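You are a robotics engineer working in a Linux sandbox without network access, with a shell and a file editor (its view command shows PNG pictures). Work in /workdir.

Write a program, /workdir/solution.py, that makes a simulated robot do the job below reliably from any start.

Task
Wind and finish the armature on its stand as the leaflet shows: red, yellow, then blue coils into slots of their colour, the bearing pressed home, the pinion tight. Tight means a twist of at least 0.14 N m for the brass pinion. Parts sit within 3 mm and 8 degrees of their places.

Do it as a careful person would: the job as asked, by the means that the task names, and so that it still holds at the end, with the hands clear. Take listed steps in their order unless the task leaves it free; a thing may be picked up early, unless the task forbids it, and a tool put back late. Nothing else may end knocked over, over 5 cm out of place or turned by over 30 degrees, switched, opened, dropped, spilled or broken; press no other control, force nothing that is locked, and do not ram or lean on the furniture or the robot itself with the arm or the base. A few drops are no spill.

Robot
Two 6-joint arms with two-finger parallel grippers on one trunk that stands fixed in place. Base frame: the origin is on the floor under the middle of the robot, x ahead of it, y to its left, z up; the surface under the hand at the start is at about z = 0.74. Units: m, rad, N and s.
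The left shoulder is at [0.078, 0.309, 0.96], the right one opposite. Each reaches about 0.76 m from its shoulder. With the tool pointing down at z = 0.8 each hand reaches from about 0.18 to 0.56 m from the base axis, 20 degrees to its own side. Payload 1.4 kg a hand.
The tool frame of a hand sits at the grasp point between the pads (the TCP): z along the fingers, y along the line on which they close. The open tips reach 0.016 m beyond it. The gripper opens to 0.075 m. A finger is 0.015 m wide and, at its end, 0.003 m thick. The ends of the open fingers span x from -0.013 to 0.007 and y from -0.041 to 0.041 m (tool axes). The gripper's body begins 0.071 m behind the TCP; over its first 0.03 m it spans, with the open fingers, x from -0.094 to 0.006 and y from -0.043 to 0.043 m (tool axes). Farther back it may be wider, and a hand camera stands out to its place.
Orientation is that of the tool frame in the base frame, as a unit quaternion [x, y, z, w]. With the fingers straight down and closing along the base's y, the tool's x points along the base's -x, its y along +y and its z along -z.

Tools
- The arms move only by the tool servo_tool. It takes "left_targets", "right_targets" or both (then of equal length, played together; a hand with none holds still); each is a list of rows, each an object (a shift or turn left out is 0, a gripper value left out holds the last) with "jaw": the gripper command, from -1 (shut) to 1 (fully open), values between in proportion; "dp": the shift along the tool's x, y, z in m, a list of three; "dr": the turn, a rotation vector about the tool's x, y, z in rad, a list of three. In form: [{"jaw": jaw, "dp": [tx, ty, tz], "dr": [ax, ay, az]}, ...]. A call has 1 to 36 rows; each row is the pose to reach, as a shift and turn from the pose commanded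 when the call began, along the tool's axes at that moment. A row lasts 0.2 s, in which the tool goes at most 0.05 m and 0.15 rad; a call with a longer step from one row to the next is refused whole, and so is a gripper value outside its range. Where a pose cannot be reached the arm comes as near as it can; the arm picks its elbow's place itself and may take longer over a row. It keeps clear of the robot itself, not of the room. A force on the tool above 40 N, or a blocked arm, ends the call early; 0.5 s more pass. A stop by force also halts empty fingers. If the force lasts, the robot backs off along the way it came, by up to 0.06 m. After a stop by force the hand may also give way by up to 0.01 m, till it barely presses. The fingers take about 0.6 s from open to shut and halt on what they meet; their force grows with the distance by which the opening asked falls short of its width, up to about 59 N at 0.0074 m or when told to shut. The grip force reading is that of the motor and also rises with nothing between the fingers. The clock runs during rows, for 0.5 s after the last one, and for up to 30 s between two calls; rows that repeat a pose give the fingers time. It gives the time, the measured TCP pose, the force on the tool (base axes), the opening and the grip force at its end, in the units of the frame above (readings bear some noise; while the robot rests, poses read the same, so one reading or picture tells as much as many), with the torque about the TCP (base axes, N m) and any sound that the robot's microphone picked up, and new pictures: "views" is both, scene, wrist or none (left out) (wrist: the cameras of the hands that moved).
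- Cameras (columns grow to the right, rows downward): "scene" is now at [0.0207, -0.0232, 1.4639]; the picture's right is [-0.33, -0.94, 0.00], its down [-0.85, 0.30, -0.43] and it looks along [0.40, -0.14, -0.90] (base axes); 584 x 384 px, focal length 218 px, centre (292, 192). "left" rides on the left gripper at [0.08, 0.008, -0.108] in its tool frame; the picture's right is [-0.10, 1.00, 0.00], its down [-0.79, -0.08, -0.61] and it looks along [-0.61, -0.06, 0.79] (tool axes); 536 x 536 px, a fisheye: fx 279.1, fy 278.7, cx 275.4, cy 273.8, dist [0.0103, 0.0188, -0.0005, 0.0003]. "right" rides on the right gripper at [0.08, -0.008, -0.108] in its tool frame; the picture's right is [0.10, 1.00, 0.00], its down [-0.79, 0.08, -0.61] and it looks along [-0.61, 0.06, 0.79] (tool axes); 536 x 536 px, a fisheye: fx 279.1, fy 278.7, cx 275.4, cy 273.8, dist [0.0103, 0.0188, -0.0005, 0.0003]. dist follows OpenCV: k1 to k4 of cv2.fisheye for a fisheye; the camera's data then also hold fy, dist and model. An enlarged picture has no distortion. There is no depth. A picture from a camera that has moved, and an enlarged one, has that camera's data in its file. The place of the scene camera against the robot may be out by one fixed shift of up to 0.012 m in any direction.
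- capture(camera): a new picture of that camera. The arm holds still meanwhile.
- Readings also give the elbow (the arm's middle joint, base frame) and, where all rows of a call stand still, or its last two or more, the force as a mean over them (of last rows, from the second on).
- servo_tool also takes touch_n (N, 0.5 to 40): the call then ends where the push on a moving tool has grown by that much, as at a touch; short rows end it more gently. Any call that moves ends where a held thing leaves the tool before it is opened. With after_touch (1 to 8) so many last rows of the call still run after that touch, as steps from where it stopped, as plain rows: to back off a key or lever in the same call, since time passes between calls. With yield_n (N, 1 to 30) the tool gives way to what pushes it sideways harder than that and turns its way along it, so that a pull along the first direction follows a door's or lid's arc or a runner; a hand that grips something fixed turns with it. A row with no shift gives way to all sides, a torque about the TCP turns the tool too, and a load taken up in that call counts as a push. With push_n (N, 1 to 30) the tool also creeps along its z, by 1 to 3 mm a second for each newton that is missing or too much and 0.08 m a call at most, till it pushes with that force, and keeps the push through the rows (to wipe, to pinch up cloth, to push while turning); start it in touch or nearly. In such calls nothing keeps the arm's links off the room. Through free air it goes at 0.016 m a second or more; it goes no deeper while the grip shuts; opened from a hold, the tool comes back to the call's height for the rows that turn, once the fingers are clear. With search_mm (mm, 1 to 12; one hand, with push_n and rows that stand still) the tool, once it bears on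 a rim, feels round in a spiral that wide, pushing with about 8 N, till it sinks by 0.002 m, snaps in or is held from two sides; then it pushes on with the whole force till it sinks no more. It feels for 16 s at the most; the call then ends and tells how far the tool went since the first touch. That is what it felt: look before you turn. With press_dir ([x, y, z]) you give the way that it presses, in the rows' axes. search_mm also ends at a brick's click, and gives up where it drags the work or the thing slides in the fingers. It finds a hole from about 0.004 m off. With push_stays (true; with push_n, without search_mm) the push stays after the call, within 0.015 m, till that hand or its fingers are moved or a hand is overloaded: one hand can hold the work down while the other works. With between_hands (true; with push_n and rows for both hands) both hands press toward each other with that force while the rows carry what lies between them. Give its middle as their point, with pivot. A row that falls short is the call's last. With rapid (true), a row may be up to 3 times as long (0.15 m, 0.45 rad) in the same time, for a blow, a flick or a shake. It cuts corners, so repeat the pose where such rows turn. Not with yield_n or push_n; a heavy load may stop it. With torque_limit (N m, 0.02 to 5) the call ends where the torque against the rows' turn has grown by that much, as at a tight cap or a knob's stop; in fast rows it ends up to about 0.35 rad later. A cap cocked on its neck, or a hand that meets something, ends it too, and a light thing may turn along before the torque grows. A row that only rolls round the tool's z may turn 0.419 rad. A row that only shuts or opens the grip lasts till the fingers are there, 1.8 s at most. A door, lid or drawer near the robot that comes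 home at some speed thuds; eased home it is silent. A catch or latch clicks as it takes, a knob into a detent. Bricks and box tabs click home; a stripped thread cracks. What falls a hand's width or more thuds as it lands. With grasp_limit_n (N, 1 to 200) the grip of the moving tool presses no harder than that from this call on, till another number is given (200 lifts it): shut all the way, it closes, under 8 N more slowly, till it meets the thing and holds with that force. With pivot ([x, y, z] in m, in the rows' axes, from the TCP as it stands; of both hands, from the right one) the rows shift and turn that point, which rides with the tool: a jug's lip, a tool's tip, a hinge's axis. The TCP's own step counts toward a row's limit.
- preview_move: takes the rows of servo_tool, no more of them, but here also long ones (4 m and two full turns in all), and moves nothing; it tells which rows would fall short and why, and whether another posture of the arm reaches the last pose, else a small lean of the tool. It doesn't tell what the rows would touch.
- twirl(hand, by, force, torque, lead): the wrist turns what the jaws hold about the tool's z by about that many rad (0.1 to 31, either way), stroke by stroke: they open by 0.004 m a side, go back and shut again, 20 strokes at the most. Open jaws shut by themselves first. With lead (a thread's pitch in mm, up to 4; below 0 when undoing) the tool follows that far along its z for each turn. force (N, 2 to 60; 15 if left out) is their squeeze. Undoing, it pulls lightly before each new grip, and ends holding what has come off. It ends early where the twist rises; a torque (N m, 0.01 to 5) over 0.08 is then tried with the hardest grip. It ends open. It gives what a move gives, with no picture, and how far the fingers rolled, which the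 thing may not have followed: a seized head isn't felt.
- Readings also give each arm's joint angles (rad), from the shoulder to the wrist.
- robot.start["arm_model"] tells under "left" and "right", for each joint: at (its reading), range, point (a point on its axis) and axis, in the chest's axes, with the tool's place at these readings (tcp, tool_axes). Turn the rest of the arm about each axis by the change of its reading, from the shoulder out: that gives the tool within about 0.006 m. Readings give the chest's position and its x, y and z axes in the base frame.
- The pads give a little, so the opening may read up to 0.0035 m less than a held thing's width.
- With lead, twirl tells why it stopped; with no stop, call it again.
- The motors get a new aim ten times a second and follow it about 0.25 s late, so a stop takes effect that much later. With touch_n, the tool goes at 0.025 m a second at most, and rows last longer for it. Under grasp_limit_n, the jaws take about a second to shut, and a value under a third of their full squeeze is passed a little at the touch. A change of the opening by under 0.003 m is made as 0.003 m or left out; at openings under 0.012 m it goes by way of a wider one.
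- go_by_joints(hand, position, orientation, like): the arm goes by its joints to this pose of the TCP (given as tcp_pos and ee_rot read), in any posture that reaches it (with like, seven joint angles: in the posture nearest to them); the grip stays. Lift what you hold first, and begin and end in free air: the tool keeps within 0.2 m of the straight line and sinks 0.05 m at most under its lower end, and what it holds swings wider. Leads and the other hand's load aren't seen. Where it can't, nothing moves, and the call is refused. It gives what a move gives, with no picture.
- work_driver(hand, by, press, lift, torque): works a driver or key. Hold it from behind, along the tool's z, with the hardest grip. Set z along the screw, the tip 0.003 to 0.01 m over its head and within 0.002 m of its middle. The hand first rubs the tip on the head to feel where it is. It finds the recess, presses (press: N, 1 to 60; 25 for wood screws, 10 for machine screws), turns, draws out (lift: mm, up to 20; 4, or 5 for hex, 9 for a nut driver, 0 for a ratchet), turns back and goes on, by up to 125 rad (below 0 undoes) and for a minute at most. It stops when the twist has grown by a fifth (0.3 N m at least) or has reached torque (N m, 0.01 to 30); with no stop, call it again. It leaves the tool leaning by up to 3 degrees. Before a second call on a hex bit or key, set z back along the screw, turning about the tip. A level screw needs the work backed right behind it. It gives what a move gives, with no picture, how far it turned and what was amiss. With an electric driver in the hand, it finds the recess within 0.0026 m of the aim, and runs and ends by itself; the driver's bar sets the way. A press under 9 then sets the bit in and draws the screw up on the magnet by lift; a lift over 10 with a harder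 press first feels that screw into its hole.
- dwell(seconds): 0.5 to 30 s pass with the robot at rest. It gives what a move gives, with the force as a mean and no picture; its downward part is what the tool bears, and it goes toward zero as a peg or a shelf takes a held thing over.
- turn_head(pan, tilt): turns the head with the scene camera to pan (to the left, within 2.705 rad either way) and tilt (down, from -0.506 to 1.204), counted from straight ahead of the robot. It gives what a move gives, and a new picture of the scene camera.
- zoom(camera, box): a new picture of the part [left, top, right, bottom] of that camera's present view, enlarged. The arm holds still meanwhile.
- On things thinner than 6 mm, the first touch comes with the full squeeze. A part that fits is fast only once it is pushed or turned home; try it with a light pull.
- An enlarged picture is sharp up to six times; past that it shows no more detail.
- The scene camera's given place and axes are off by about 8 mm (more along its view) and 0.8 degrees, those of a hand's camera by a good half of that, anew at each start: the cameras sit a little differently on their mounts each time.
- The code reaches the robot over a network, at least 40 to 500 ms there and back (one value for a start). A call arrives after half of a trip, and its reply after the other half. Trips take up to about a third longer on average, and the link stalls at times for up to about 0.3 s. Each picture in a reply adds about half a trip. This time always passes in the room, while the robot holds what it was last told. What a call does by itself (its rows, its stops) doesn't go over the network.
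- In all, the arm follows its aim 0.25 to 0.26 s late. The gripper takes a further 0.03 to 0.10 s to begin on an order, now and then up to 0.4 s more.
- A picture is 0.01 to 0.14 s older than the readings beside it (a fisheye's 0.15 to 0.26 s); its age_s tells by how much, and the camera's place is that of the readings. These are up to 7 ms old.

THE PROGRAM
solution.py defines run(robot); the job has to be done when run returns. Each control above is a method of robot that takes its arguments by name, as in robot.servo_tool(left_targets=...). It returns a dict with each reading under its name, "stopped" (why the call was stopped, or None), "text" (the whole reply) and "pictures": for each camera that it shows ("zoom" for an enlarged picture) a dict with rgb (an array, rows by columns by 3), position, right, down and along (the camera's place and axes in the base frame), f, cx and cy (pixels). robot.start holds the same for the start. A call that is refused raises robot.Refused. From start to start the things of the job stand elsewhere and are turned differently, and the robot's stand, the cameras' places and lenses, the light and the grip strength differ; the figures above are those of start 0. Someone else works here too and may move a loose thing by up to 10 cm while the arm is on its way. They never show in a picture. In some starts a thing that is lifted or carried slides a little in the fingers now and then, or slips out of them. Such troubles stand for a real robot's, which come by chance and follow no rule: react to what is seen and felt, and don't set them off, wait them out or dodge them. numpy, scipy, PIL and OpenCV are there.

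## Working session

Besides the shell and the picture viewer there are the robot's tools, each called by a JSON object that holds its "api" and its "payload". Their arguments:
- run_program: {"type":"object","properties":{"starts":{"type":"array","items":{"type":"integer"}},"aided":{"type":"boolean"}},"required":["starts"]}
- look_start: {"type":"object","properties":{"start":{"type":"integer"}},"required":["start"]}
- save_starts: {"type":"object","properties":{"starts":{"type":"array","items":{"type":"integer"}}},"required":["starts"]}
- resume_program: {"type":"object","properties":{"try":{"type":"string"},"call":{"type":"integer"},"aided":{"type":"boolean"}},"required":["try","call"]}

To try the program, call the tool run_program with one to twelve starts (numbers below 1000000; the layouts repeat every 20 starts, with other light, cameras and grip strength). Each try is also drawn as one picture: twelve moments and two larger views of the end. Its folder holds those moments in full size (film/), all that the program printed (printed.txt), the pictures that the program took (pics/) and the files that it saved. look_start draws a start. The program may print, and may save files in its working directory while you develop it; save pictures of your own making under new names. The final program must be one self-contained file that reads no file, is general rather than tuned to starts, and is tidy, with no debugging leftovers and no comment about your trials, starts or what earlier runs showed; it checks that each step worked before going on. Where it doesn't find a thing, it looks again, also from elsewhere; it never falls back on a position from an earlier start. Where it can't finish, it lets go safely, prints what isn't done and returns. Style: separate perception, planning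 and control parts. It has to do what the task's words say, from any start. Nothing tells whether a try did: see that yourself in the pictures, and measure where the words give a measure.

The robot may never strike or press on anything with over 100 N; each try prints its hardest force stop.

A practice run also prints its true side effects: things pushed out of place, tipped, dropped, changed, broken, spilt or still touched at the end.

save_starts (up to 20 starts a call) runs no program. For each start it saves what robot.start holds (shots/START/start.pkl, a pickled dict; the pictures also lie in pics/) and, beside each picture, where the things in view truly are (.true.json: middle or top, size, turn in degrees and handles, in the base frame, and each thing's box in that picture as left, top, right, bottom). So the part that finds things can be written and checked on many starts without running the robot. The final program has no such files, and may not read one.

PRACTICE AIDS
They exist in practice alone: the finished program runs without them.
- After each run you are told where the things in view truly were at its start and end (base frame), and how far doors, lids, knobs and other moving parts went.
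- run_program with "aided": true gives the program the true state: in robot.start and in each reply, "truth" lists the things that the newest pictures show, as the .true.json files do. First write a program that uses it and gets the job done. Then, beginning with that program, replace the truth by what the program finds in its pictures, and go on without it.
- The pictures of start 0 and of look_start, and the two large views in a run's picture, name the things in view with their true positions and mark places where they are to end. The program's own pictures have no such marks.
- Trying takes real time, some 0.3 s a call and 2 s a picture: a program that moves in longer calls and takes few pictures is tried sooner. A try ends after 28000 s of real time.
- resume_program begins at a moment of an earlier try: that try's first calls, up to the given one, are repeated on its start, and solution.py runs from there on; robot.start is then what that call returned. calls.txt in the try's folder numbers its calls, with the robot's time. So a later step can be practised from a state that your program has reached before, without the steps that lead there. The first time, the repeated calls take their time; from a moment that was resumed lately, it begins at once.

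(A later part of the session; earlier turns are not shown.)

{"api": "resume_program", "payload": {"try": "027_start0", "call": 233}}

```text
start 0: the program ran to its end; ended at 883 s after 159 calls; force stops 0; side effects: wind pinion is still touched; picture: runs/031_start0/film.png
truly, at the start (base frame, m): unwound core middle [0.53, -0.26, 0.828], turned -70.0 degrees; red sleeved coil middle [0.495, 0.038, 0.768], turned 0.0 degrees; red sleeved coil middle [0.495, 0.08, 0.768], turned 0.0 degrees; yellow sleeved coil middle [0.495, 0.122, 0.772], turned 0.0 degrees; yellow sleeved coil middle [0.495, 0.164, 0.772], turned 0.0 degrees; blue sleeved coil middle [0.495, 0.206, 0.776], turned 0.0 degrees; blue sleeved coil middle [0.495, 0.248, 0.776], turned 0.0 degrees; binding band middle [0.587, -0.376, 0.746], turned -82.0 degrees; shaft collar middle [0.541, -0.127, 0.744], turned -74.0 degrees; cooling fan middle [0.365, -0.255, 0.745], turned -73.0 degrees; ball bearing middle [0.405, -0.44, 0.744], turned -118.0 degrees; brass pinion middle [0.394, -0.352, 0.749], turned -117.0 degrees
truly, at the end (base frame, m): unwound core middle [0.455, -0.1, 0.832], turned -90.0 degrees; red sleeved coil middle [0.463, -0.1, 0.834], turned -90.0 degrees; red sleeved coil middle [0.447, -0.1, 0.834], turned 91.0 degrees; yellow sleeved coil middle [0.459, -0.093, 0.838], turned -30.0 degrees; yellow sleeved coil middle [0.451, -0.107, 0.838], turned 151.0 degrees; blue sleeved coil middle [0.451, -0.093, 0.842], turned 31.0 degrees; blue sleeved coil middle [0.46, -0.107, 0.842], turned -150.0 degrees; binding band middle [0.456, -0.099, 0.852], turned -46.0 degrees; cooling fan middle [0.455, -0.1, 0.887], turned -56.0 degrees; ball bearing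 middle [0.455, -0.1, 0.897], turned -71.0 degrees; brass pinion middle [0.456, -0.099, 0.926], turned -81.0 degrees; leaflet middle [0.801, -0.17, 0.873], turned -84.0 degrees
z 35.93 turn -0.0 core [-0.8  0.1  0.3] [-0.   0.3  0.2] scale 1.0047
== checkpoint fan call 305
[305] --- bearing right 20 -22 26
[307]   ring at [ 401.  -444.5  737.7] 0.6
[309]   ring at [ 400.7 -445.2  737.9] 0.8
[310] at ring [0.9 0.4 0.6] [ 0.1 -0.1 -0.2] dq [ 2.4 -4.5 -8.8  2.1  4.6  9.7] F [-1.6  0.7 -0.8] w 38.6
[311]   width 20.6
[313]   in hand 0.92 [-0.  -0.1  0. ] [-1.1  0.5 -1.7]
[316]   in hand 0.90 [ 0.  0. -0.] [ 0.1 -0.  -0.5]
[319]   in hand 0.90 [-0. -0.  0.] [0.  0.  0.2]
[319]   on core [ 1.  -1.6 71.1] tip 0.3 gap 4.5 miss [-0.6  1.8  0. ] lean [ 0.14 -0.13] [-0.2  0.1 -0.4]
[322]   in hand 0.88 [-0. -0.  0.] [ 0.  -0.   0.4]
[322]   on core [ 0.   0.5 71.1] tip 0.6 gap 4.5 miss [ 0.3 -0.3 -0. ] lean [ 0.12 -0.17] [ 0.1 -0.8 -0.9]
[325]   in hand 0.88 [-0. -0.  0.] [ 0.  -0.   0.8]
[325]   on core [ 0.2  0.4 71.2] tip 0.5 gap 4.6 miss [ 0.2 -0.2 -0. ] lean [ 0.07 -0.12] [ 1.8  0.6 -0.1]
[328]   in hand 0.88 [-0. -0.  0.] [-0.1  0.  -1. ]
[328]   on core [-0.5  0.1 63.5] tip 1.5 gap -3.1 miss [ 0.2 -0.3 -0. ] lean [ 0.08 -0.1 ] [-1.1 -1.  -1.7]
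[329] lowered [-1.   0.1 -0.6] [-0.   0.1  0.1] dq [ 2.9 -6.6 -0.8 -2.6  5.9  6.1] F [ 1.6  0.5 -0.7] w 20.6
[332]   seated 0.97 z 48.49 turn -0.8 core [-1.1  0.1  0.1] [0.  0.3 0.2] scale 0.9984
[335]   touch [ 0.2 -0.8 -0.2] [-1.1 -0.1  0.8]
[337]   pushed 8 [ 0.4 -0.5 -0.2] [-2.4 -1.3 -0.8]
[341]   seated 0.98 z 48.60 turn -0.3 core [-1.4 -0.5  0.7] [0.  0.2 0.2] scale 0.9985
[345]   touch [-0.8  0.  -1. ] [-0.3  0.4  1.8]
[347]   pushed 14 [-0.3  0.5 -1.1] [-1.8 -1.4  0.7]
[351]   seated 0.98 z 48.62 turn -0.7 core [-1.1 -0.6  0.7] [0.  0.2 0.2] scale 0.9972
[354]   touch [-0.8  0.2 -1. ] [ 0.  -0.8  2.3]
[356]   pushed 20 [-1.   1.  -2.2] [-1.7 -1.4 -0.8]
[360]   seated 0.98 z 46.90 turn -1.6 core [-1.6  0.2  0.7] [0.  0.2 0.3] scale 1.0028
[371]   touch [-0.5 -0.3 -0.4] [-3.9 -2.4 -0.7]
[373]   pushed 26 [ 1.   1.1 -0.2] [-3.6 -1.9 -0.9]
[377]   seated 0.98 z 46.91 turn -0.9 core [-1.4 -0.   0.8] [-0.   0.2  0.2] scale 1.0028
== checkpoint bearing call 378
[380]   ring at [ 389.2 -357.   738. ] 0.6
[382]   ring at [ 389.6 -357.2  737.7] 0.6
[383] at ring [-0.   0.4 -0.1] [-0.   0.1  0.1] dq [ 3.9 -2.9 -7.9 -1.3  5.5  6.9] F [-2.7  1.   0. ] w 43.8
[384]   width 24.3
[386]   in hand 0.78 [-0.2 -0.2 -0.3] [-0.5  0.4 -0.2]
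== checkpoint pinion_held call 386
[389]   in hand 0.86 [-0.1 -0.   0.1] [0.1 0.1 0. ]
[392]   in hand 0.86 [-0. -0.  0.] [ 0.  0. -0.]
== checkpoint pinion_over call 392
```

```bash
cd /workdir && ls && wc -l src/*.py && cat build.sh && cat src/00_head.py src/10_geometry.py src/20_fit.py
```

```text
__pycache__
build.sh
dev
mont.py
pics
runs
shots
solution.py
src
start0
view
   12 src/00_head.py
   86 src/10_geometry.py
  294 src/20_fit.py
  227 src/30_shapes.py
  132 src/40_find.py
   71 src/50_kinematics.py
   84 src/55_plan.py
  138 src/57_grasps.py
  182 src/60_arm.py
  100 src/65_hand.py
   82 src/70_bench.py
  299 src/80_job.py
 1707 total
#!/bin/sh
# usage: build.sh [extra.py]   (with an extra file the dev harness is included)
cd /workdir
if [ -n "$1" ]; then cat src/*.py dev/dbg.py "$@" > solution.py; else cat src/*.py > solution.py; fi
python3 -m py_compile solution.py
"""Winds and finishes an armature on its stand."""

import copy
from functools import cached_property, partial
from itertools import permutations

import cv2
import numpy as np
from scipy.ndimage import maximum_filter1d
from scipy.spatial.transform import Rotation


# ======================================================================================
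# Geometry: a pose is a 4 x 4 matrix, lengths are in metres
# ======================================================================================

MM = 1e-3
DEG = np.pi / 180
X, Y, Z = np.eye(3)
ORIGIN = np.zeros(3)


def rotation(vector):
    return Rotation.from_rotvec(np.asarray(vector, float)).as_matrix()


def rotation_vector(matrix):
    return Rotation.from_matrix(matrix).as_rotvec()


def pose(position=ORIGIN, axes=np.eye(3)):
    result = np.eye(4)
    result[:3, :3], result[:3, 3] = axes, position
    return result


def inverse(frame):
    return pose(-frame[:3, :3].T @ frame[:3, 3], frame[:3, :3].T)


def apply(frame, points):
    return np.asarray(points) @ frame[:3, :3].T + frame[:3, 3]


def upright(position, heading=0.0):
    return pose(position, rotation(heading * Z))


def shifted(frame, shift):
    return pose(frame[:3, 3] + shift, frame[:3, :3])


def nudged(frame, step):
    """The frame shifted by step[:3] and turned about its origin by step[3:] (outer axes)."""
    return pose(frame[:3, 3] + step[:3], rotation(step[3:]) @ frame[:3, :3])


def difference(goal, frame):
    """The step that nudges frame onto goal."""
    return np.r_[goal[:3, 3] - frame[:3, 3], rotation_vector(goal[:3, :3] @ frame[:3, :3].T)]


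def unit(vectors):
    return vectors / (np.linalg.norm(vectors, axis=-1, keepdims=True) + 1e-12)


def norm(vector):
    return float(np.linalg.norm(vector))


def wrap(angle, period=2 * np.pi):
    return (angle + period / 2) % period - period / 2


def heading_of(frame):
    return np.arctan2(frame[1, 0], frame[0, 0])


def lean_of(frame):
    return np.arccos(np.clip(frame[2, 2], -1, 1))


def radial(angles):
    angles = np.asarray(angles, float)
    return np.stack([np.cos(angles), np.sin(angles), np.zeros_like(angles)], -1)


def rectangle(half_x, half_y, height=0.0):
    return np.array([[half_x, half_y, height], [-half_x, half_y, height],
                     [-half_x, -half_y, height], [half_x, -half_y, height]], float)


def rings(*profile, count=72):
    """The corners of a body of revolution, from its (radius, height) profile."""
    out = radial(np.arange(count) * 2 * np.pi / count)
    return np.vstack([out * radius + height * Z for radius, height in profile])


# ======================================================================================
# Perception: pictures, and fitting the outline of a known shape to them
# ======================================================================================

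class View:
    """A white-balanced picture with its camera."""

    def __init__(self, picture, white=np.ones(3)):
        self.rgb = cv2.GaussianBlur(picture["rgb"].astype(np.float32), (0, 0), 0.7)
        self.rgb *= (white.mean() / white).astype(np.float32)
        axes = np.column_stack([picture["right"], picture["down"], picture["along"]])
        self.pose = pose(picture["position"], Rotation.from_matrix(axes).as_matrix())
        self.focal = np.array([picture["f"], picture.get("fy", picture["f"])])
        self.centre = np.array([picture["cx"], picture["cy"]]) - 0.5
        self.dist = picture["dist"] if picture.get("model") == "fisheye" else None
        self.size = np.array(self.rgb.shape[1::-1])

    @cached_property
    def hsv(self):
        return to_hsv(self.rgb)

    @property
    def eye(self):
        return self.pose[:3, 3]

    def project(self, points):
        local = (np.asarray(points) - self.eye) @ self.pose[:3, :3]
        if self.dist is None:
            return self.centre + self.focal * local[..., :2] / np.maximum(local[..., 2:], 1e-4)
        off_axis = np.linalg.norm(local[..., :2], axis=-1, keepdims=True) + 1e-12
        angle = np.arctan2(off_axis, local[..., 2:])
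        bent = angle * np.polyval(np.r_[self.dist[::-1], 1.0], angle ** 2)
        return self.centre + self.focal * bent * local[..., :2] / off_axis

    def ray(self, pixels):
        flat = (np.asarray(pixels, float) - self.centre) / self.focal
        if self.dist is not None:
            bent = np.linalg.norm(flat, axis=-1, keepdims=True) + 1e-12
            angle = bent
            for _ in range(8):
                angle = bent / np.polyval(np.r_[self.dist[::-1], 1.0], angle ** 2)
            flat = flat / bent * np.tan(np.minimum(angle, 1.5))
        return unit(np.concatenate([flat, np.ones_like(flat[..., :1])], -1)) @ self.pose[:3, :3].T

    def on_level(self, pixels, height):
        """Where the rays of these pixels meet the level plane at this height."""
        rays = self.ray(pixels)
        return self.eye + rays * (height - self.eye[2]) / np.minimum(rays[..., 2:], -1e-3)

    def shows(self, pixels, border=4):
        return np.all((pixels > border) & (pixels < self.size - 1 - border), axis=-1)

    def pixels_per_metre(self, point):
        side = unit(np.cross(point - self.eye, self.pose[:3, 1])) * MM
        return norm(self.project(point + side) - self.project(point)) / MM

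    def sample(self, pixels):
        grid = pixels.astype(np.float32)
        return cv2.remap(self.rgb, grid[..., 0], grid[..., 1], cv2.INTER_LINEAR, borderMode=cv2.BORDER_REPLICATE)

    def colours_at(self, pixels):
        index = np.clip(np.rint(pixels).astype(int), 0, self.size - 1)
        return self.hsv[index[..., 1], index[..., 0]]


def to_hsv(rgb):
    return cv2.cvtColor(np.ascontiguousarray(rgb, np.float32), cv2.COLOR_RGB2HSV)


def colour(hue, spread, least, most=1.0, darkest=14.0):
    """A test on HSV values for a range of hue and saturation."""
    def test(hsv):
        return ((np.abs(wrap(hsv[..., 0] - hue, 360.0)) <= spread) & (hsv[..., 1] >= least)
                & (hsv[..., 1] <= most) & (hsv[..., 2] >= darkest))
    return test


def border_of(inside):
    """An edge test: this colour on the inner side and another on the outer."""
    return lambda a, b: inside(a) & ~inside(b)


def between(outside, ratio):
    """An edge test: this colour on the outer side, and the inner side darker by this ratio."""
    return lambda a, b: outside(b) & (a[..., 2] < ratio * b[..., 2])


def brighter(ratio, inside=None):
    """An edge test: the inner side is brighter by this ratio (darker, for a ratio under 1)."""
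    def test(a, b):
        step = a[..., 2] > ratio * b[..., 2] if ratio > 1 else a[..., 2] < ratio * b[..., 2]
        return step if inside is None else step & inside(a)
    return test


class Outline:
    """Points on the visible edges of a shape, in its own frame, as seen from an eye.

    Each point has the edge's direction, a direction into the inner side and a colour test.
    Sizes are given in millimetres.
    """

    def __init__(self, eye):
        self.eye = eye / MM
        self.tests, self.rows = [], []

    def add(self, points, along, inward, test):
        if test not in self.tests:
            self.tests.append(test)
        kind = np.full((len(points), 1), self.tests.index(test))
        self.rows.append(np.hstack([points, np.broadcast_to(along, points.shape),
                                    np.broadcast_to(inward, points.shape), kind]))

    def line(self, start, end, inward, test, gap=1.5):
        start, end = np.asarray(start, float), np.asarray(end, float)
        count = max(1, int(round(norm(end - start) / gap)))
        share = (np.arange(count)[:, None] + 0.5) / count
        self.add(start + share * (end - start), unit(end - start), inward, test)

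    def loop(self, corners, test, gap=1.5, trim=0.1):
        """A flat convex face; the edges stop short of its corners."""
        corners = np.asarray(corners, float)
        for start, end in zip(corners, np.roll(corners, -1, 0)):
            cut = trim * (end - start)
            self.line(start + cut, end - cut, unit(corners.mean(0) - (start + end) / 2), test, gap)

    def silhouette(self, corners, test, count=60):
        """The rim of the convex body that these corners span."""
        middle = corners.mean(0)
        ahead = unit(middle - self.eye)
        side = unit(np.cross(ahead, Z + 0.01 * X))
        seen = (corners - self.eye) @ np.column_stack([side, np.cross(ahead, side), ahead])
        flat = (seen[:, :2] / seen[:, 2:] * 1e3).astype(np.float32)
        order = cv2.convexHull(flat, returnPoints=False).ravel()
        order = np.roll(order, -order.argmin())
        order = np.r_[order, order[0]]
        run = np.r_[0, np.cumsum(np.linalg.norm(np.diff(flat[order].astype(float), axis=0), axis=1))]
        spots = np.interp((np.arange(count) + 0.5) / count * run[-1], run, np.arange(len(order)))
        starts, ends = corners[order[spots.astype(int)]], corners[order[spots.astype(int) + 1]]
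        points = starts + (spots % 1)[:, None] * (ends - starts)
        self.add(points, unit(ends - starts), unit(middle - points), test)

    def sweep(self, sections, test, gap=1.5):
        """The two rims of a bar that runs through these cross-sections."""
        for first, second in zip(sections, sections[1:]):
            way = second.mean(0) - first.mean(0)
            across = np.cross(way, first.mean(0) - self.eye)
            if norm(across) > 0.3 * norm(way) * norm(first.mean(0) - self.eye):
                for side in (unit(across), -unit(across)):
                    outmost = ((first + second) @ side).argmax()
                    self.line(first[outmost], second[outmost], -side, test, gap)

    def circle(self, radius, height, test, inward=(-1, 0), side=0, count=60):
        """A level circle; inward is (outward, upward); side 1 or -1 keeps its near or far part."""
        out = radial((np.arange(count) + 0.5) * 2 * np.pi / count)
        if side:
            out = out[side * (out @ self.eye - radius) > 0.1 * norm(self.eye[:2])]
        self.add(out * radius + height * Z, np.cross(Z, out), inward[0] * out + inward[1] * Z, test)

    def flanks(self, radius, low, high, test, gap=1.5):
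        """The two straight sides of an upright cylinder."""
        distance = norm(self.eye[:2])
        if distance > 1.5 * radius:
            for sign in (-1, 1):
                out = radial(np.arctan2(self.eye[1], self.eye[0]) + sign * np.arccos(radius / distance))
                self.line(out * radius + low * Z, out * radius + high * Z, -out, test, gap)

    def hide(self, radius, low, high):
        """Drops the points so far that lie behind this upright cylinder."""
        rows = np.vstack(self.rows)
        start, way = rows[:, :3], self.eye - rows[:, :3]
        square = (way[:, :2] ** 2).sum(1) + 1e-9
        nearest = -(start[:, :2] * way[:, :2]).sum(1) / square
        half = np.sqrt(np.maximum(nearest ** 2 - ((start[:, :2] ** 2).sum(1) - radius ** 2) / square, 0))
        levels = (np.array([[low], [high]]) - start[:, 2]) / (way[:, 2] + 1e-9)
        enter = np.maximum(np.maximum(nearest - half, levels.min(0)), 0)
        leave = np.minimum(np.minimum(nearest + half, levels.max(0)), 1)
        self.rows = [rows[leave <= enter]]


class Probes:
    """The outline of a shape laid over a view: short scan lines across its edges."""

    SIDE = 3

    def __init__(self, view, shape, frame):
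        outline = shape(apply(inverse(frame), view.eye))
        rows = np.vstack(outline.rows)
        points = rows[:, :3] * MM
        pixels, along, inward = (view.project(apply(frame, points + 0.1 * MM * way))
                                 for way in (0, rows[:, 3:6], rows[:, 6:9]))
        along = along - pixels
        step = 0.1 * MM * view.pixels_per_metre(frame[:3, 3])
        normals = unit(along[:, ::-1] * (1, -1))
        facing = ((inward - pixels) * normals).sum(1)
        keep = view.shows(pixels) & (np.linalg.norm(along, axis=1) > 0.15 * step) & (np.abs(facing) > 0.08 * step)
        self.view, self.tests, self.kinds = view, outline.tests, rows[keep, 9]
        self.points, self.pixels = points[keep], pixels[keep]
        self.normals = (-np.sign(facing)[:, None] * normals)[keep]

    def passes(self, inner, outer):
        passed = np.zeros(inner.shape[:-1], bool)
        for kind, test in enumerate(self.tests):
            rows = self.kinds == kind
            passed[rows] = test(inner[rows], outer[rows])
        return passed

    def best_shift(self, reach, stride):
        """The shift in the picture, within reach, at which most colour tests pass, and their share."""
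        steps = np.arange(-(reach // stride), reach // stride + 1) * stride
        shifts = np.stack(np.meshgrid(steps, steps), -1).reshape(-1, 2)
        if not len(self.points):
            return np.zeros(2), 0.0
        spots, side = self.pixels[:, None] + shifts, max(stride, 2.0) * self.normals[:, None]
        score = self.passes(self.view.colours_at(spots - side), self.view.colours_at(spots + side)).mean(0)
        score = cv2.GaussianBlur(score.reshape(len(steps), -1), (0, 0), 0.6).ravel()
        return shifts[score.argmax()], score.max()

    def scan(self, reach):
        """Finds along each scan line the colour steps that pass its test, as offsets in pixels."""
        self.offsets = np.full((len(self.points), 1), 1e3)
        if not len(self.points):
            return
        steps = np.arange(-reach - self.SIDE, reach + self.SIDE + 1)
        lines = self.pixels[:, None] + steps[:, None] * self.normals[:, None]
        across = self.normals[:, None, ::-1] * (1, -1)
        profile = sum(self.view.sample(lines + k * across) for k in (-1.2, 0, 1.2)) / 3
        slope = np.pad(profile[:, 2:] - profile[:, :-2], ((0, 0), (1, 1), (0, 0)))
        slope = np.linalg.norm(slope - 0.6 * slope.mean(-1, keepdims=True), axis=-1)
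        before, here, after = (slope[:, self.SIDE + k:len(steps) - self.SIDE + k] for k in (-1, 0, 1))
        hsv = to_hsv(profile)
        found = (here >= before) & (here > after) & (here > 1.5)
        found &= here > 0.6 * maximum_filter1d(slope, 7, axis=1)[:, self.SIDE:-self.SIDE]
        found &= self.passes(hsv[:, :-2 * self.SIDE], hsv[:, 2 * self.SIDE:]) & self.view.shows(lines[:, self.SIDE:-self.SIDE])
        peak = 0.5 * (before - after) / np.minimum(before - 2 * here + after, -1e-6)
        self.offsets = np.where(found, steps[self.SIDE:-self.SIDE] + peak, 1e3)

    def offsets_at(self, frame):
        return ((self.view.project(apply(frame, self.points)) - self.pixels) * self.normals).sum(1)

    def misses(self, frame):
        """How far each point lies from the nearest step on its scan line."""
        gaps = self.offsets - self.offsets_at(frame)[:, None]
        return gaps[np.arange(len(gaps)), np.abs(gaps).argmin(1)]


class Fit:
    """A fitted pose, the share of the outline that supports it in each view, and its doubt."""

    def __init__(self, frame, shares, doubt):
        self.pose, self.shares, self.doubt = frame, shares, doubt
        self.share = float(np.mean(shares))


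def spread(shift, lean, turn):
    """How far a pose may be from its guess: in millimetres, and degrees of lean and of turn."""
    return np.r_[np.broadcast_to(shift, 3) * MM, lean * DEG, lean * DEG, turn * DEG]


def slide_onto(view, shape, guess, reach):
    """The guess moved across the view, by up to reach, to where its outline matches best."""
    scale = view.pixels_per_metre(guess[:3, 3])
    pixels = max(reach * scale, 4.0)
    shift, score = Probes(view, shape, guess).best_shift(pixels, float(np.clip(pixels / 16, 1.5, 5)))
    ray = view.ray(view.project(guess[:3, 3]) + shift)
    return pose(view.eye + ray * norm(guess[:3, 3] - view.eye), guess[:3, :3]), score


def fit_shape(views, shape, guess, leeway, reach=2 * MM, start=None):
    """The pose at which the shape's outline lies on the edges in the views.

    The leeway holds it to the guess along the shape's own axes; reach is how far edges are sought.
    """
    frame = guess if start is None else start
    to_own = np.kron(np.eye(2), guess[:3, :3].T) / leeway[:, None]
    for share_of_reach in (1.0, 0.5, 0.25, 0.0):
        probes = [Probes(view, shape, frame) for view in views]
        widths = [max(2.5, share_of_reach * reach * view.pixels_per_metre(frame[:3, 3])) for view in views]
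        for probe, width in zip(probes, widths):
            probe.scan(int(width) + 2)
        slopes = [np.column_stack([(probe.offsets_at(nudged(frame, 1e-5 * e)) - probe.offsets_at(frame)) / 1e-5
                                   for e in np.eye(6)]) for probe in probes]
        for narrowing in (1.2, 1.0, 0.8, 0.7, 0.6):
            normal, pull = to_own.T @ to_own, to_own.T @ to_own @ difference(guess, frame)
            for probe, slope, width in zip(probes, slopes, widths):
                misses = probe.misses(frame)
                weights = np.maximum(1 - (misses / (narrowing * width)) ** 2, 0) ** 2 / max(1.0, 0.4 * width) ** 2
                normal += slope.T @ (weights[:, None] * slope)
                pull += slope.T @ (weights * misses)
            frame = nudged(frame, np.linalg.solve(normal, pull))
    shares = [np.mean(np.abs(probe.misses(frame)) < 1.2) if len(probe.points) > 10 else 0.0 for probe in probes]
    return Fit(frame, shares, np.sqrt(np.diag(np.linalg.inv(normal))))
```

```bash
cd /workdir && cat src/80_job.py
```

```text
# ======================================================================================
# The job
# ======================================================================================

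def seen(view, shape, guess, leeway, reach, least=0.4):
    fit = locate(view, shape, guess, leeway, reach)
    if fit.share < least:
        raise Mishap("a part is not where it was expected")
    return fit.pose


def levelled(frame, height):
    """The frame set upright about the point at this height on its axis."""
    return upright(apply(frame, height * Z) - height * Z, heading_of(frame))


def cover(ring, height):
    """The cylinder, in millimetres, that a ring at this height hides."""
    return ring.radius / MM, height / MM, (height + ring.height) / MM


class Job:
    def __init__(self, robot):
        self.bench = Bench(robot)
        self.hands = self.left, self.right = [Hand(robot, side, self.bench.obstacles) for side in ("left", "right")]
        self.loose, self.mouths = [CORE, *RINGS], {name: coil_mouths(name) for name in COIL_COLOURS}
        self.fitted = []

    def persist(self, step, *arguments):
        """Does a step; after a mishap it lets go, looks over the bench and begins the step anew."""
        for _ in range(4):
            try:
                return step(*arguments)
            except Mishap as mishap:
                print("mishap:", mishap)
                self.stand_clear()
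                self.look_again()
        raise Unfinished("too many mishaps")

    def stand_clear(self):
        for hand in self.hands:
            if not hand.parked:
                hand.release(min(hand.width + 25 * MM, hand.OPEN))
                hand.rise(0.03)
                hand.park()

    def look_again(self):
        for thing in self.loose:
            self.bench.forget(thing.name)
        self.bench.survey(self.loose)
        self.bench.survey_coils()

    def use(self, hand):
        for other in self.hands:
            if other is not hand:
                other.park()
        return hand

    def prepare(self):
        bench = self.bench
        bench.obstacles.post("unknown", np.array([0.5, -0.2]), (200, 175))
        self.right.park()
        bench.forget("unknown")
        bench.turn_head()
        bench.note_leaflet()
        bench.survey((STAND, RACK, CORE))
        bench.survey_coils()
        bench.survey(RINGS)
        for hand, landmarks in ((self.left, (STAND, RACK)), (self.right, (STAND, CORE))):
            self.calibrate(self.use(hand), landmarks)

    def calibrate(self, hand, landmarks):
        for k, thing in enumerate(landmarks):
            known = self.bench.places[thing.name]
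            bearing = hand.kinematics.bearing(known[:3, 3])
            tip = np.r_[known[:2, 3], 0.90 if thing is CORE else 0.84] - 0.05 * radial(bearing)
            hand.go(hand.kinematics.forward(within_reach(hand.kinematics, hand_at(tip, bearing, 20 * DEG))))
            if k == 0:
                hand.find_fingers()
            view = hand.look(known[:3, 3], thing.radius + (0.05 if k == 0 else 0.03) + (0.06 if thing is RACK else 0))
            fit = locate(view, thing.shape, known, spread(25, 6, 6), 0.04 if k == 0 else 0.015)
            fit = fit_shape([view], thing.shape, known, spread(25, 6, 6), 8 * MM, fit.pose)
            hand.calibrate(locate(view, thing.shape, fit.pose, spread(25, 6, 6), 0.004).pose, known)

    def mount_core(self):
        hand, bench = self.use(self.right), self.bench
        core, grasp = bench.places["core"], hand_at(-13 * MM * Z, 40 * DEG, 15 * DEG)
        hand.go(shifted(core @ grasp, 0.045 * Z), hand.OPEN)
        for height in (0.02, 0):
            core = seen(hand.look(core[:3, 3] - 0.01 * Z, 0.042), core_shape, core, spread(8, 1.5, 2), 0.008)
            hand.slide(shifted(core @ grasp, height * Z))
        if not hand.grip(60 * MM, 40):
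            raise Mishap("the core is not in the fingers")
        bench.forget("core")
        hand.grasp, hand.load, hand.weight = grasp, rings((30, 0), (30, -26), (7, -60), (7, -94), count=12) * MM, 5.4
        hand.rise(0.06)
        stand = bench.places["stand"]
        hand.go(shifted(stand @ grasp, (SEAT + 0.055) * Z))
        for height in (0.045, -0.004):
            stand = seen(hand.look(stand[:3, 3] + 0.03 * Z, 0.1), stand_shape, stand, spread(8, 1.5, 2), 0.012)
            core = seen(hand.look(hand.tool[:3, 3], 0.042), core_shape, hand.held, spread(3, 2, 2), 0.004)
            hand.grasp = inverse(core) @ hand.tool
            hand.slide(shifted(levelled(stand, 0.03) @ hand.grasp, (SEAT + height) * Z), learn=0)
        hand.release(hand.OPEN)
        core = seen(hand.look(hand.tool[:3, 3], 0.042), core_shape, shifted(stand, SEAT * Z), spread(5, 2, 2), 0.008)
        log("core seated", show(difference(core, shifted(bench.places["stand"], SEAT * Z))))
        bench.note(CORE, shifted(bench.places["stand"], SEAT * Z))
        self.loose.remove(CORE)
        hand.rise(0.03)

    def wind(self, name):
        mouths = self.mouths[name]
        while mouths:
            carry, k = plan_winding(self.hands, self.bench, name, mouths)
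            log("---", name, carry.place, carry.into, k, carry.hand.side, round(180 - lean_of(carry.grasp) / DEG), "%.1f" % carry.score)
            hand = self.use(carry.hand)
            self.take_coil(hand, carry.place, carry.grasp)
            if carry.into:
                self.rack_coil(hand, name, *carry.into)
            else:
                self.insert_coil(hand, name, mouths[k])
                del mouths[k]

    def take_coil(self, hand, place, grasp):
        name, bow = self.bench.coils[place]
        coil, middle = self.bench.places["rack"] @ in_rack(place, bow), COIL_HEIGHTS[name] * MM - 0.015
        hand.go(shifted(coil @ grasp, 0.035 * Z), COIL_OPENING)
        for height, reach in ((0.012, 0.012), (0, 0.004)):
            coil = seen(hand.look(apply(coil, middle * Z), 0.045), racked_coil(name), coil, spread(8, 3, 3), reach)
            hand.slide(shifted(coil @ grasp, height * Z))
        rep(hand, coil @ grasp, "at coil")
        if not hand.grip(COIL_WIDTH, 20):
            raise Mishap(f"the {name} coil is not in the fingers")
        self.bench.forget(place)
        hand.grasp, hand.load = grasp, coil_points(name)
        hand.rise(0.03)

    def enter_coil(self, hand, name, shape, target, mouth, depth):
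        """Lowers the held coil's legs into the holes at this pose of a target; returns the target's pose."""
        def sight():
            nonlocal target
            view = hand.look(((target @ mouth)[:3, 3] + apply(hand.held, COIL_HEIGHTS[name] * MM * Z)) / 2, 0.052)
            target = seen(view, shape, target, spread(8, 1.5, 2), 0.008)
            hand.grasp = inverse(seen(view, partial(coil_shape, name, 0), hand.held, spread(3, 3, 2), 0.004)) @ hand.tool
            log("  coil in mouth", show(difference(inverse(target @ mouth) @ hand.held, np.eye(4))))
            return shifted(target @ mouth @ hand.grasp, 6 * MM * Z)

        hand.go(target @ mouth @ COIL_HOVER @ hand.grasp)
        hand.slide(shifted(sight(), 0.018 * Z))
        hand.line_up(sight, lambda: inverse(hand.grasp)[:3, 3], 1.0 * MM)
        goal = shifted(target @ mouth @ hand.grasp, -depth * Z)
        hand.slide(goal, learn=0)
        rep(hand, goal, "entered")
        return target

    def insert_coil(self, hand, name, mouth):
        shape = partial(core_shape, heads=COIL_HEIGHTS[name] - COIL_DEPTH / MM)
        core = self.enter_coil(hand, name, shape, self.bench.places["core"], mouth, COIL_ENTRY)
        hand.release(COIL_OPENING)
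        view = hand.look(core[:3, 3] + 0.005 * Z, 0.042)
        core = seen(view, shape, core, spread(3, 1, 1), 0.004)
        coil = locate(view, partial(coil_shape, name, COIL_DEPTH / MM), core @ mouth @ pose(-COIL_DEPTH * Z), spread((1, 1, 8), 2, 2), 0.006)
        log("  seated %.2f" % coil.share, show(difference(inverse(core @ mouth) @ coil.pose, np.eye(4))))
        self.bench.obstacles.post("coils", core[:3, 3], (25, (SEAT - COIL_DEPTH) / MM + COIL_HEIGHTS[name]))
        hand.rise(0.03)

    def rack_coil(self, hand, name, place, bow):
        empty = set(range(len(RACK_PLACES))) - set(self.bench.coils)
        self.enter_coil(hand, name, partial(rack_shape, empty), self.bench.places["rack"], rack_mouth(place, bow), 12 * MM)
        hand.release(COIL_OPENING)
        self.bench.note_coil(place, name, bow)
        hand.rise(0.03)

    def take_ring(self, hand, ring, tilt, heading):
        frame, opening = self.bench.places[ring.name], ring_opening(ring)
        tool = lambda height: hand_at(frame[:3, 3] + (RING_GRIPS[ring] + height) * Z, heading, tilt)
        hand.go(tool(0.035), opening)
        for height, reach in ((0.012, 0.016), (0, 0.005)):
            view = hand.look(frame[:3, 3] + ring.height / 2 * Z, ring.radius * 1.1 + reach)
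            start, _ = ring.best_heading(view, frame, reach)
            frame = seen(view, ring.shape, start, spread(6, 1, 5), 0.002)
            log("  ring at", mm(frame[:3, 3]), "%.1f" % (lean_of(frame) / DEG))
            hand.settle(tool(height), 1.2 * MM + height)
        rep(hand, tool(0), "at ring")
        middle = apply(inverse(hand.tool), frame[:3, 3])
        hand.grasp = inverse(upright(apply(hand.tool, middle * (1, 0, 1)), heading_of(frame))) @ hand.tool
        if not hand.grip(2 * ring.radius, 15 if ring is BAND else 35):
            raise Mishap(f"the {ring.name} is not in the fingers")
        log("  width %.1f" % (hand.width / MM))
        self.bench.forget(ring.name)
        hand.load = rings((ring.radius, 0), (ring.radius, ring.height), count=12)
        hand.rise(0.03)
        self.see_held(hand, ring, hand.look(hand.held[:3, 3], max(0.024, 1.2 * ring.radius)))

    def see_held(self, hand, ring, view):
        """Learns how the ring lies in the fingers, in which it may have slid or tipped."""
        middle = pose(ring.height / 2 * Z)
        best = None
        for tip in (0, 8, -8, 16, -16, 24, -24):
            guess = nudged(hand.held @ middle, np.r_[ORIGIN, tip * DEG * hand.tool[:3, 1]]) @ inverse(middle)
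            fit = locate(view, ring.shape, ring.best_heading(view, guess, 0.004)[0], spread(3, 4, 5), 0.002)
            best = fit if best is None or fit.share > best.share else best
            if best.share > 0.4:
                break
        log("  in hand %.2f" % best.share, show(difference(best.pose, hand.held)))
        if best.share < 0.25:
            raise Mishap(f"the {ring.name} is not seen in the fingers")
        hand.grasp = inverse(best.pose) @ hand.tool

    def see_armature(self, hand, core, ring, height=None):
        """The armature's pose and a close picture of the ring at this height on it, or else in the fingers."""
        near = hand.held[:3, 3] if height is None else apply(core, (height + ring.height / 2) * Z)
        wide, close = hand.look(apply(core, 0.025 * Z), 0.055), hand.look(near, max(0.024, 1.25 * ring.radius))
        if height is None:
            self.see_held(hand, ring, close)
            height = (inverse(core) @ hand.held)[2, 3]
        shape = partial(armature_shape, self.fitted + [cover(ring, height)])
        rough = seen(wide, shape, core, spread(6, 0.5, 2), 0.008, 0.3)
        return fit_shape([wide, close], shape, core, spread(6, 0.5, 2), 0.7 * MM, rough).pose, close

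    def pass_gate(self, hand, ring, core, entry, tolerance):
        """Eases the held ring past the place at this height where the armature widens; returns the armature's pose."""
        hunts, pushes = [0, 0.6, -0.6, 1.2, -1.2], 0
        for _ in range(30):
            core, _ = self.see_armature(hand, core, ring)
            bottom, on_core = hand.held[:3, 3], inverse(core) @ hand.held
            gap = on_core[2, 3] - entry
            landing = hand.kinematics.forward(hand.dipped(bottom, gap)) @ inverse(hand.grasp)
            miss = apply(core, entry * Z) + hunts[0] * MM * radial(facing(hand.tool)) - landing[:3, 3]
            log("  on core", mm(on_core[:3, 3]), "tip %.1f" % (lean_of(on_core) / DEG), "gap %.1f miss" % (gap / MM), mm(miss), "lean", np.degrees(core[:2, 2]), hand.force)
            if gap < -1.5 * MM:
                return core
            if pushes == 2 and len(hunts) > 1:
                hunts, pushes = hunts[1:], 0
                hand.dip(bottom, -4 * MM)
            elif pushes and gap < 1.5 * MM or norm(miss[:2]) < tolerance and gap < 8 * MM and lean_of(on_core) < 3 * DEG:
                pushes += gap < 1.5 * MM or not pushes
                hand.dip(bottom, gap + 3.5 * MM)
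            elif lean_of(on_core) > 3 * DEG or norm(miss[:2]) > 4 * MM or not 1 * MM < gap < 8 * MM:
                hand.slide(over(core, entry + 4 * MM, hand.grasp, facing(hand.tool)))
            else:
                hand.trim(bottom, miss)
        raise Mishap(f"the {ring.name} does not go over the shaft")

    def lower_ring(self, hand, ring, heading):
        """Brings the held ring down over the shaft, lining it up above each narrow place."""
        core = self.bench.places["core"]
        hand.go(over(core, 0.082, hand.grasp, heading))
        core, _ = self.see_armature(hand, core, ring)
        for entry, tolerance in RING_GATES[ring]:
            hand.slide(over(core, entry + 4.5 * MM, hand.grasp, facing(hand.tool)))
            core = self.pass_gate(hand, ring, core, entry, tolerance)
        goal = over(core, RING_DROPS[ring], hand.grasp, facing(hand.tool))
        hand.slide(goal, learn=0)
        rep(hand, goal, "lowered")
        return core

    def fit_ring(self, ring):
        hand, tilt, on_bench, at_shaft = plan_ring(self.hands, ring, self.bench.places[ring.name], self.bench.places["core"])
        log("---", ring.name, hand.side, round(tilt / DEG), round(on_bench / DEG), round(at_shaft / DEG))
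        self.take_ring(self.use(hand), ring, tilt, on_bench)
        core = self.lower_ring(hand, ring, at_shaft)
        hand.release(ring_opening(ring))
        self.loose.remove(ring)
        self.bench.obstacles.post(ring.name, self.bench.places["core"][:3, 3], (ring.radius / MM, (SEAT + RING_SEATS[ring] + ring.height) / MM))
        core, frame = self.see_on_shaft(hand, core, ring, RING_SEATS[ring])
        if ring is BEARING:
            for force in (8, 14, 20, 26):
                self.press(hand, core, frame, ring, 12.5 * MM, force)
                core, frame = self.see_on_shaft(hand, core, ring, RING_SEATS[ring])
        self.fitted.append(cover(ring, RING_SEATS[ring]))
        hand.rise(0.04)

    def see_on_shaft(self, hand, core, ring, height):
        """The poses of the armature and of a ring on its shaft, at about this height."""
        core, close = self.see_armature(hand, core, ring, height)
        shape, guess = partial(on_shaft, ring.shape), core @ pose(height * Z)
        starts = [slide_onto(close, shape, guess @ upright(rise * Z, turn), 0.002) for rise in np.arange(-4, 13, 2) * MM for turn in ring.headings]
        start = max(starts, key=lambda match: match[1])[0]
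        fit = locate(close, shape, start, spread((3, 3, 3), 0.5, 5), 0.002)
        way = fit.pose[:3, 3] - close.eye; side = unit(way * (1, 1, 0)); off = fit.pose[:3, 3] - apply(core, (inverse(core) @ fit.pose)[2, 3] * Z); k = 1 - (off @ side) / (way @ side)
        frame = pose(close.eye + k * way, fit.pose[:3, :3])
        log("  seated %.2f" % fit.share, "z %.2f" % ((inverse(core) @ frame)[2, 3] / MM), "turn %.1f" % (heading_of(inverse(core) @ frame) / DEG), "core", show(difference(core, self.bench.places["core"])), "scale %.4f" % k)
        return core, frame

    def press(self, hand, core, frame, ring, opening, force):
        """Presses on a ring from above with the fingertips' corners, one at each side of the shaft."""
        axes, top = hand_axes(facing(hand.tool), 10 * DEG), apply(frame, ring.height * Z)
        goal = pose(top + 3.5 * MM * Z - axes @ CORNER, axes)
        hand.settle(goal, 1.2 * MM)
        hand.line_up(lambda: goal, lambda: CORNER, 0.8 * MM)
        hand.set_jaw(opening, 3)
        corner = apply(hand.tool, CORNER)
        hand.dip(corner, corner[2] - top[2] + 3 * MM)
        log("  touch", mm(apply(hand.tool, CORNER) - top), hand.force)
        hand.push(force)
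        log("  pushed", force, mm(apply(hand.tool, CORNER) - top), hand.force)
        hand.dip(corner, -4 * MM)
        hand.set_jaw(ring_opening(ring), 3)
```

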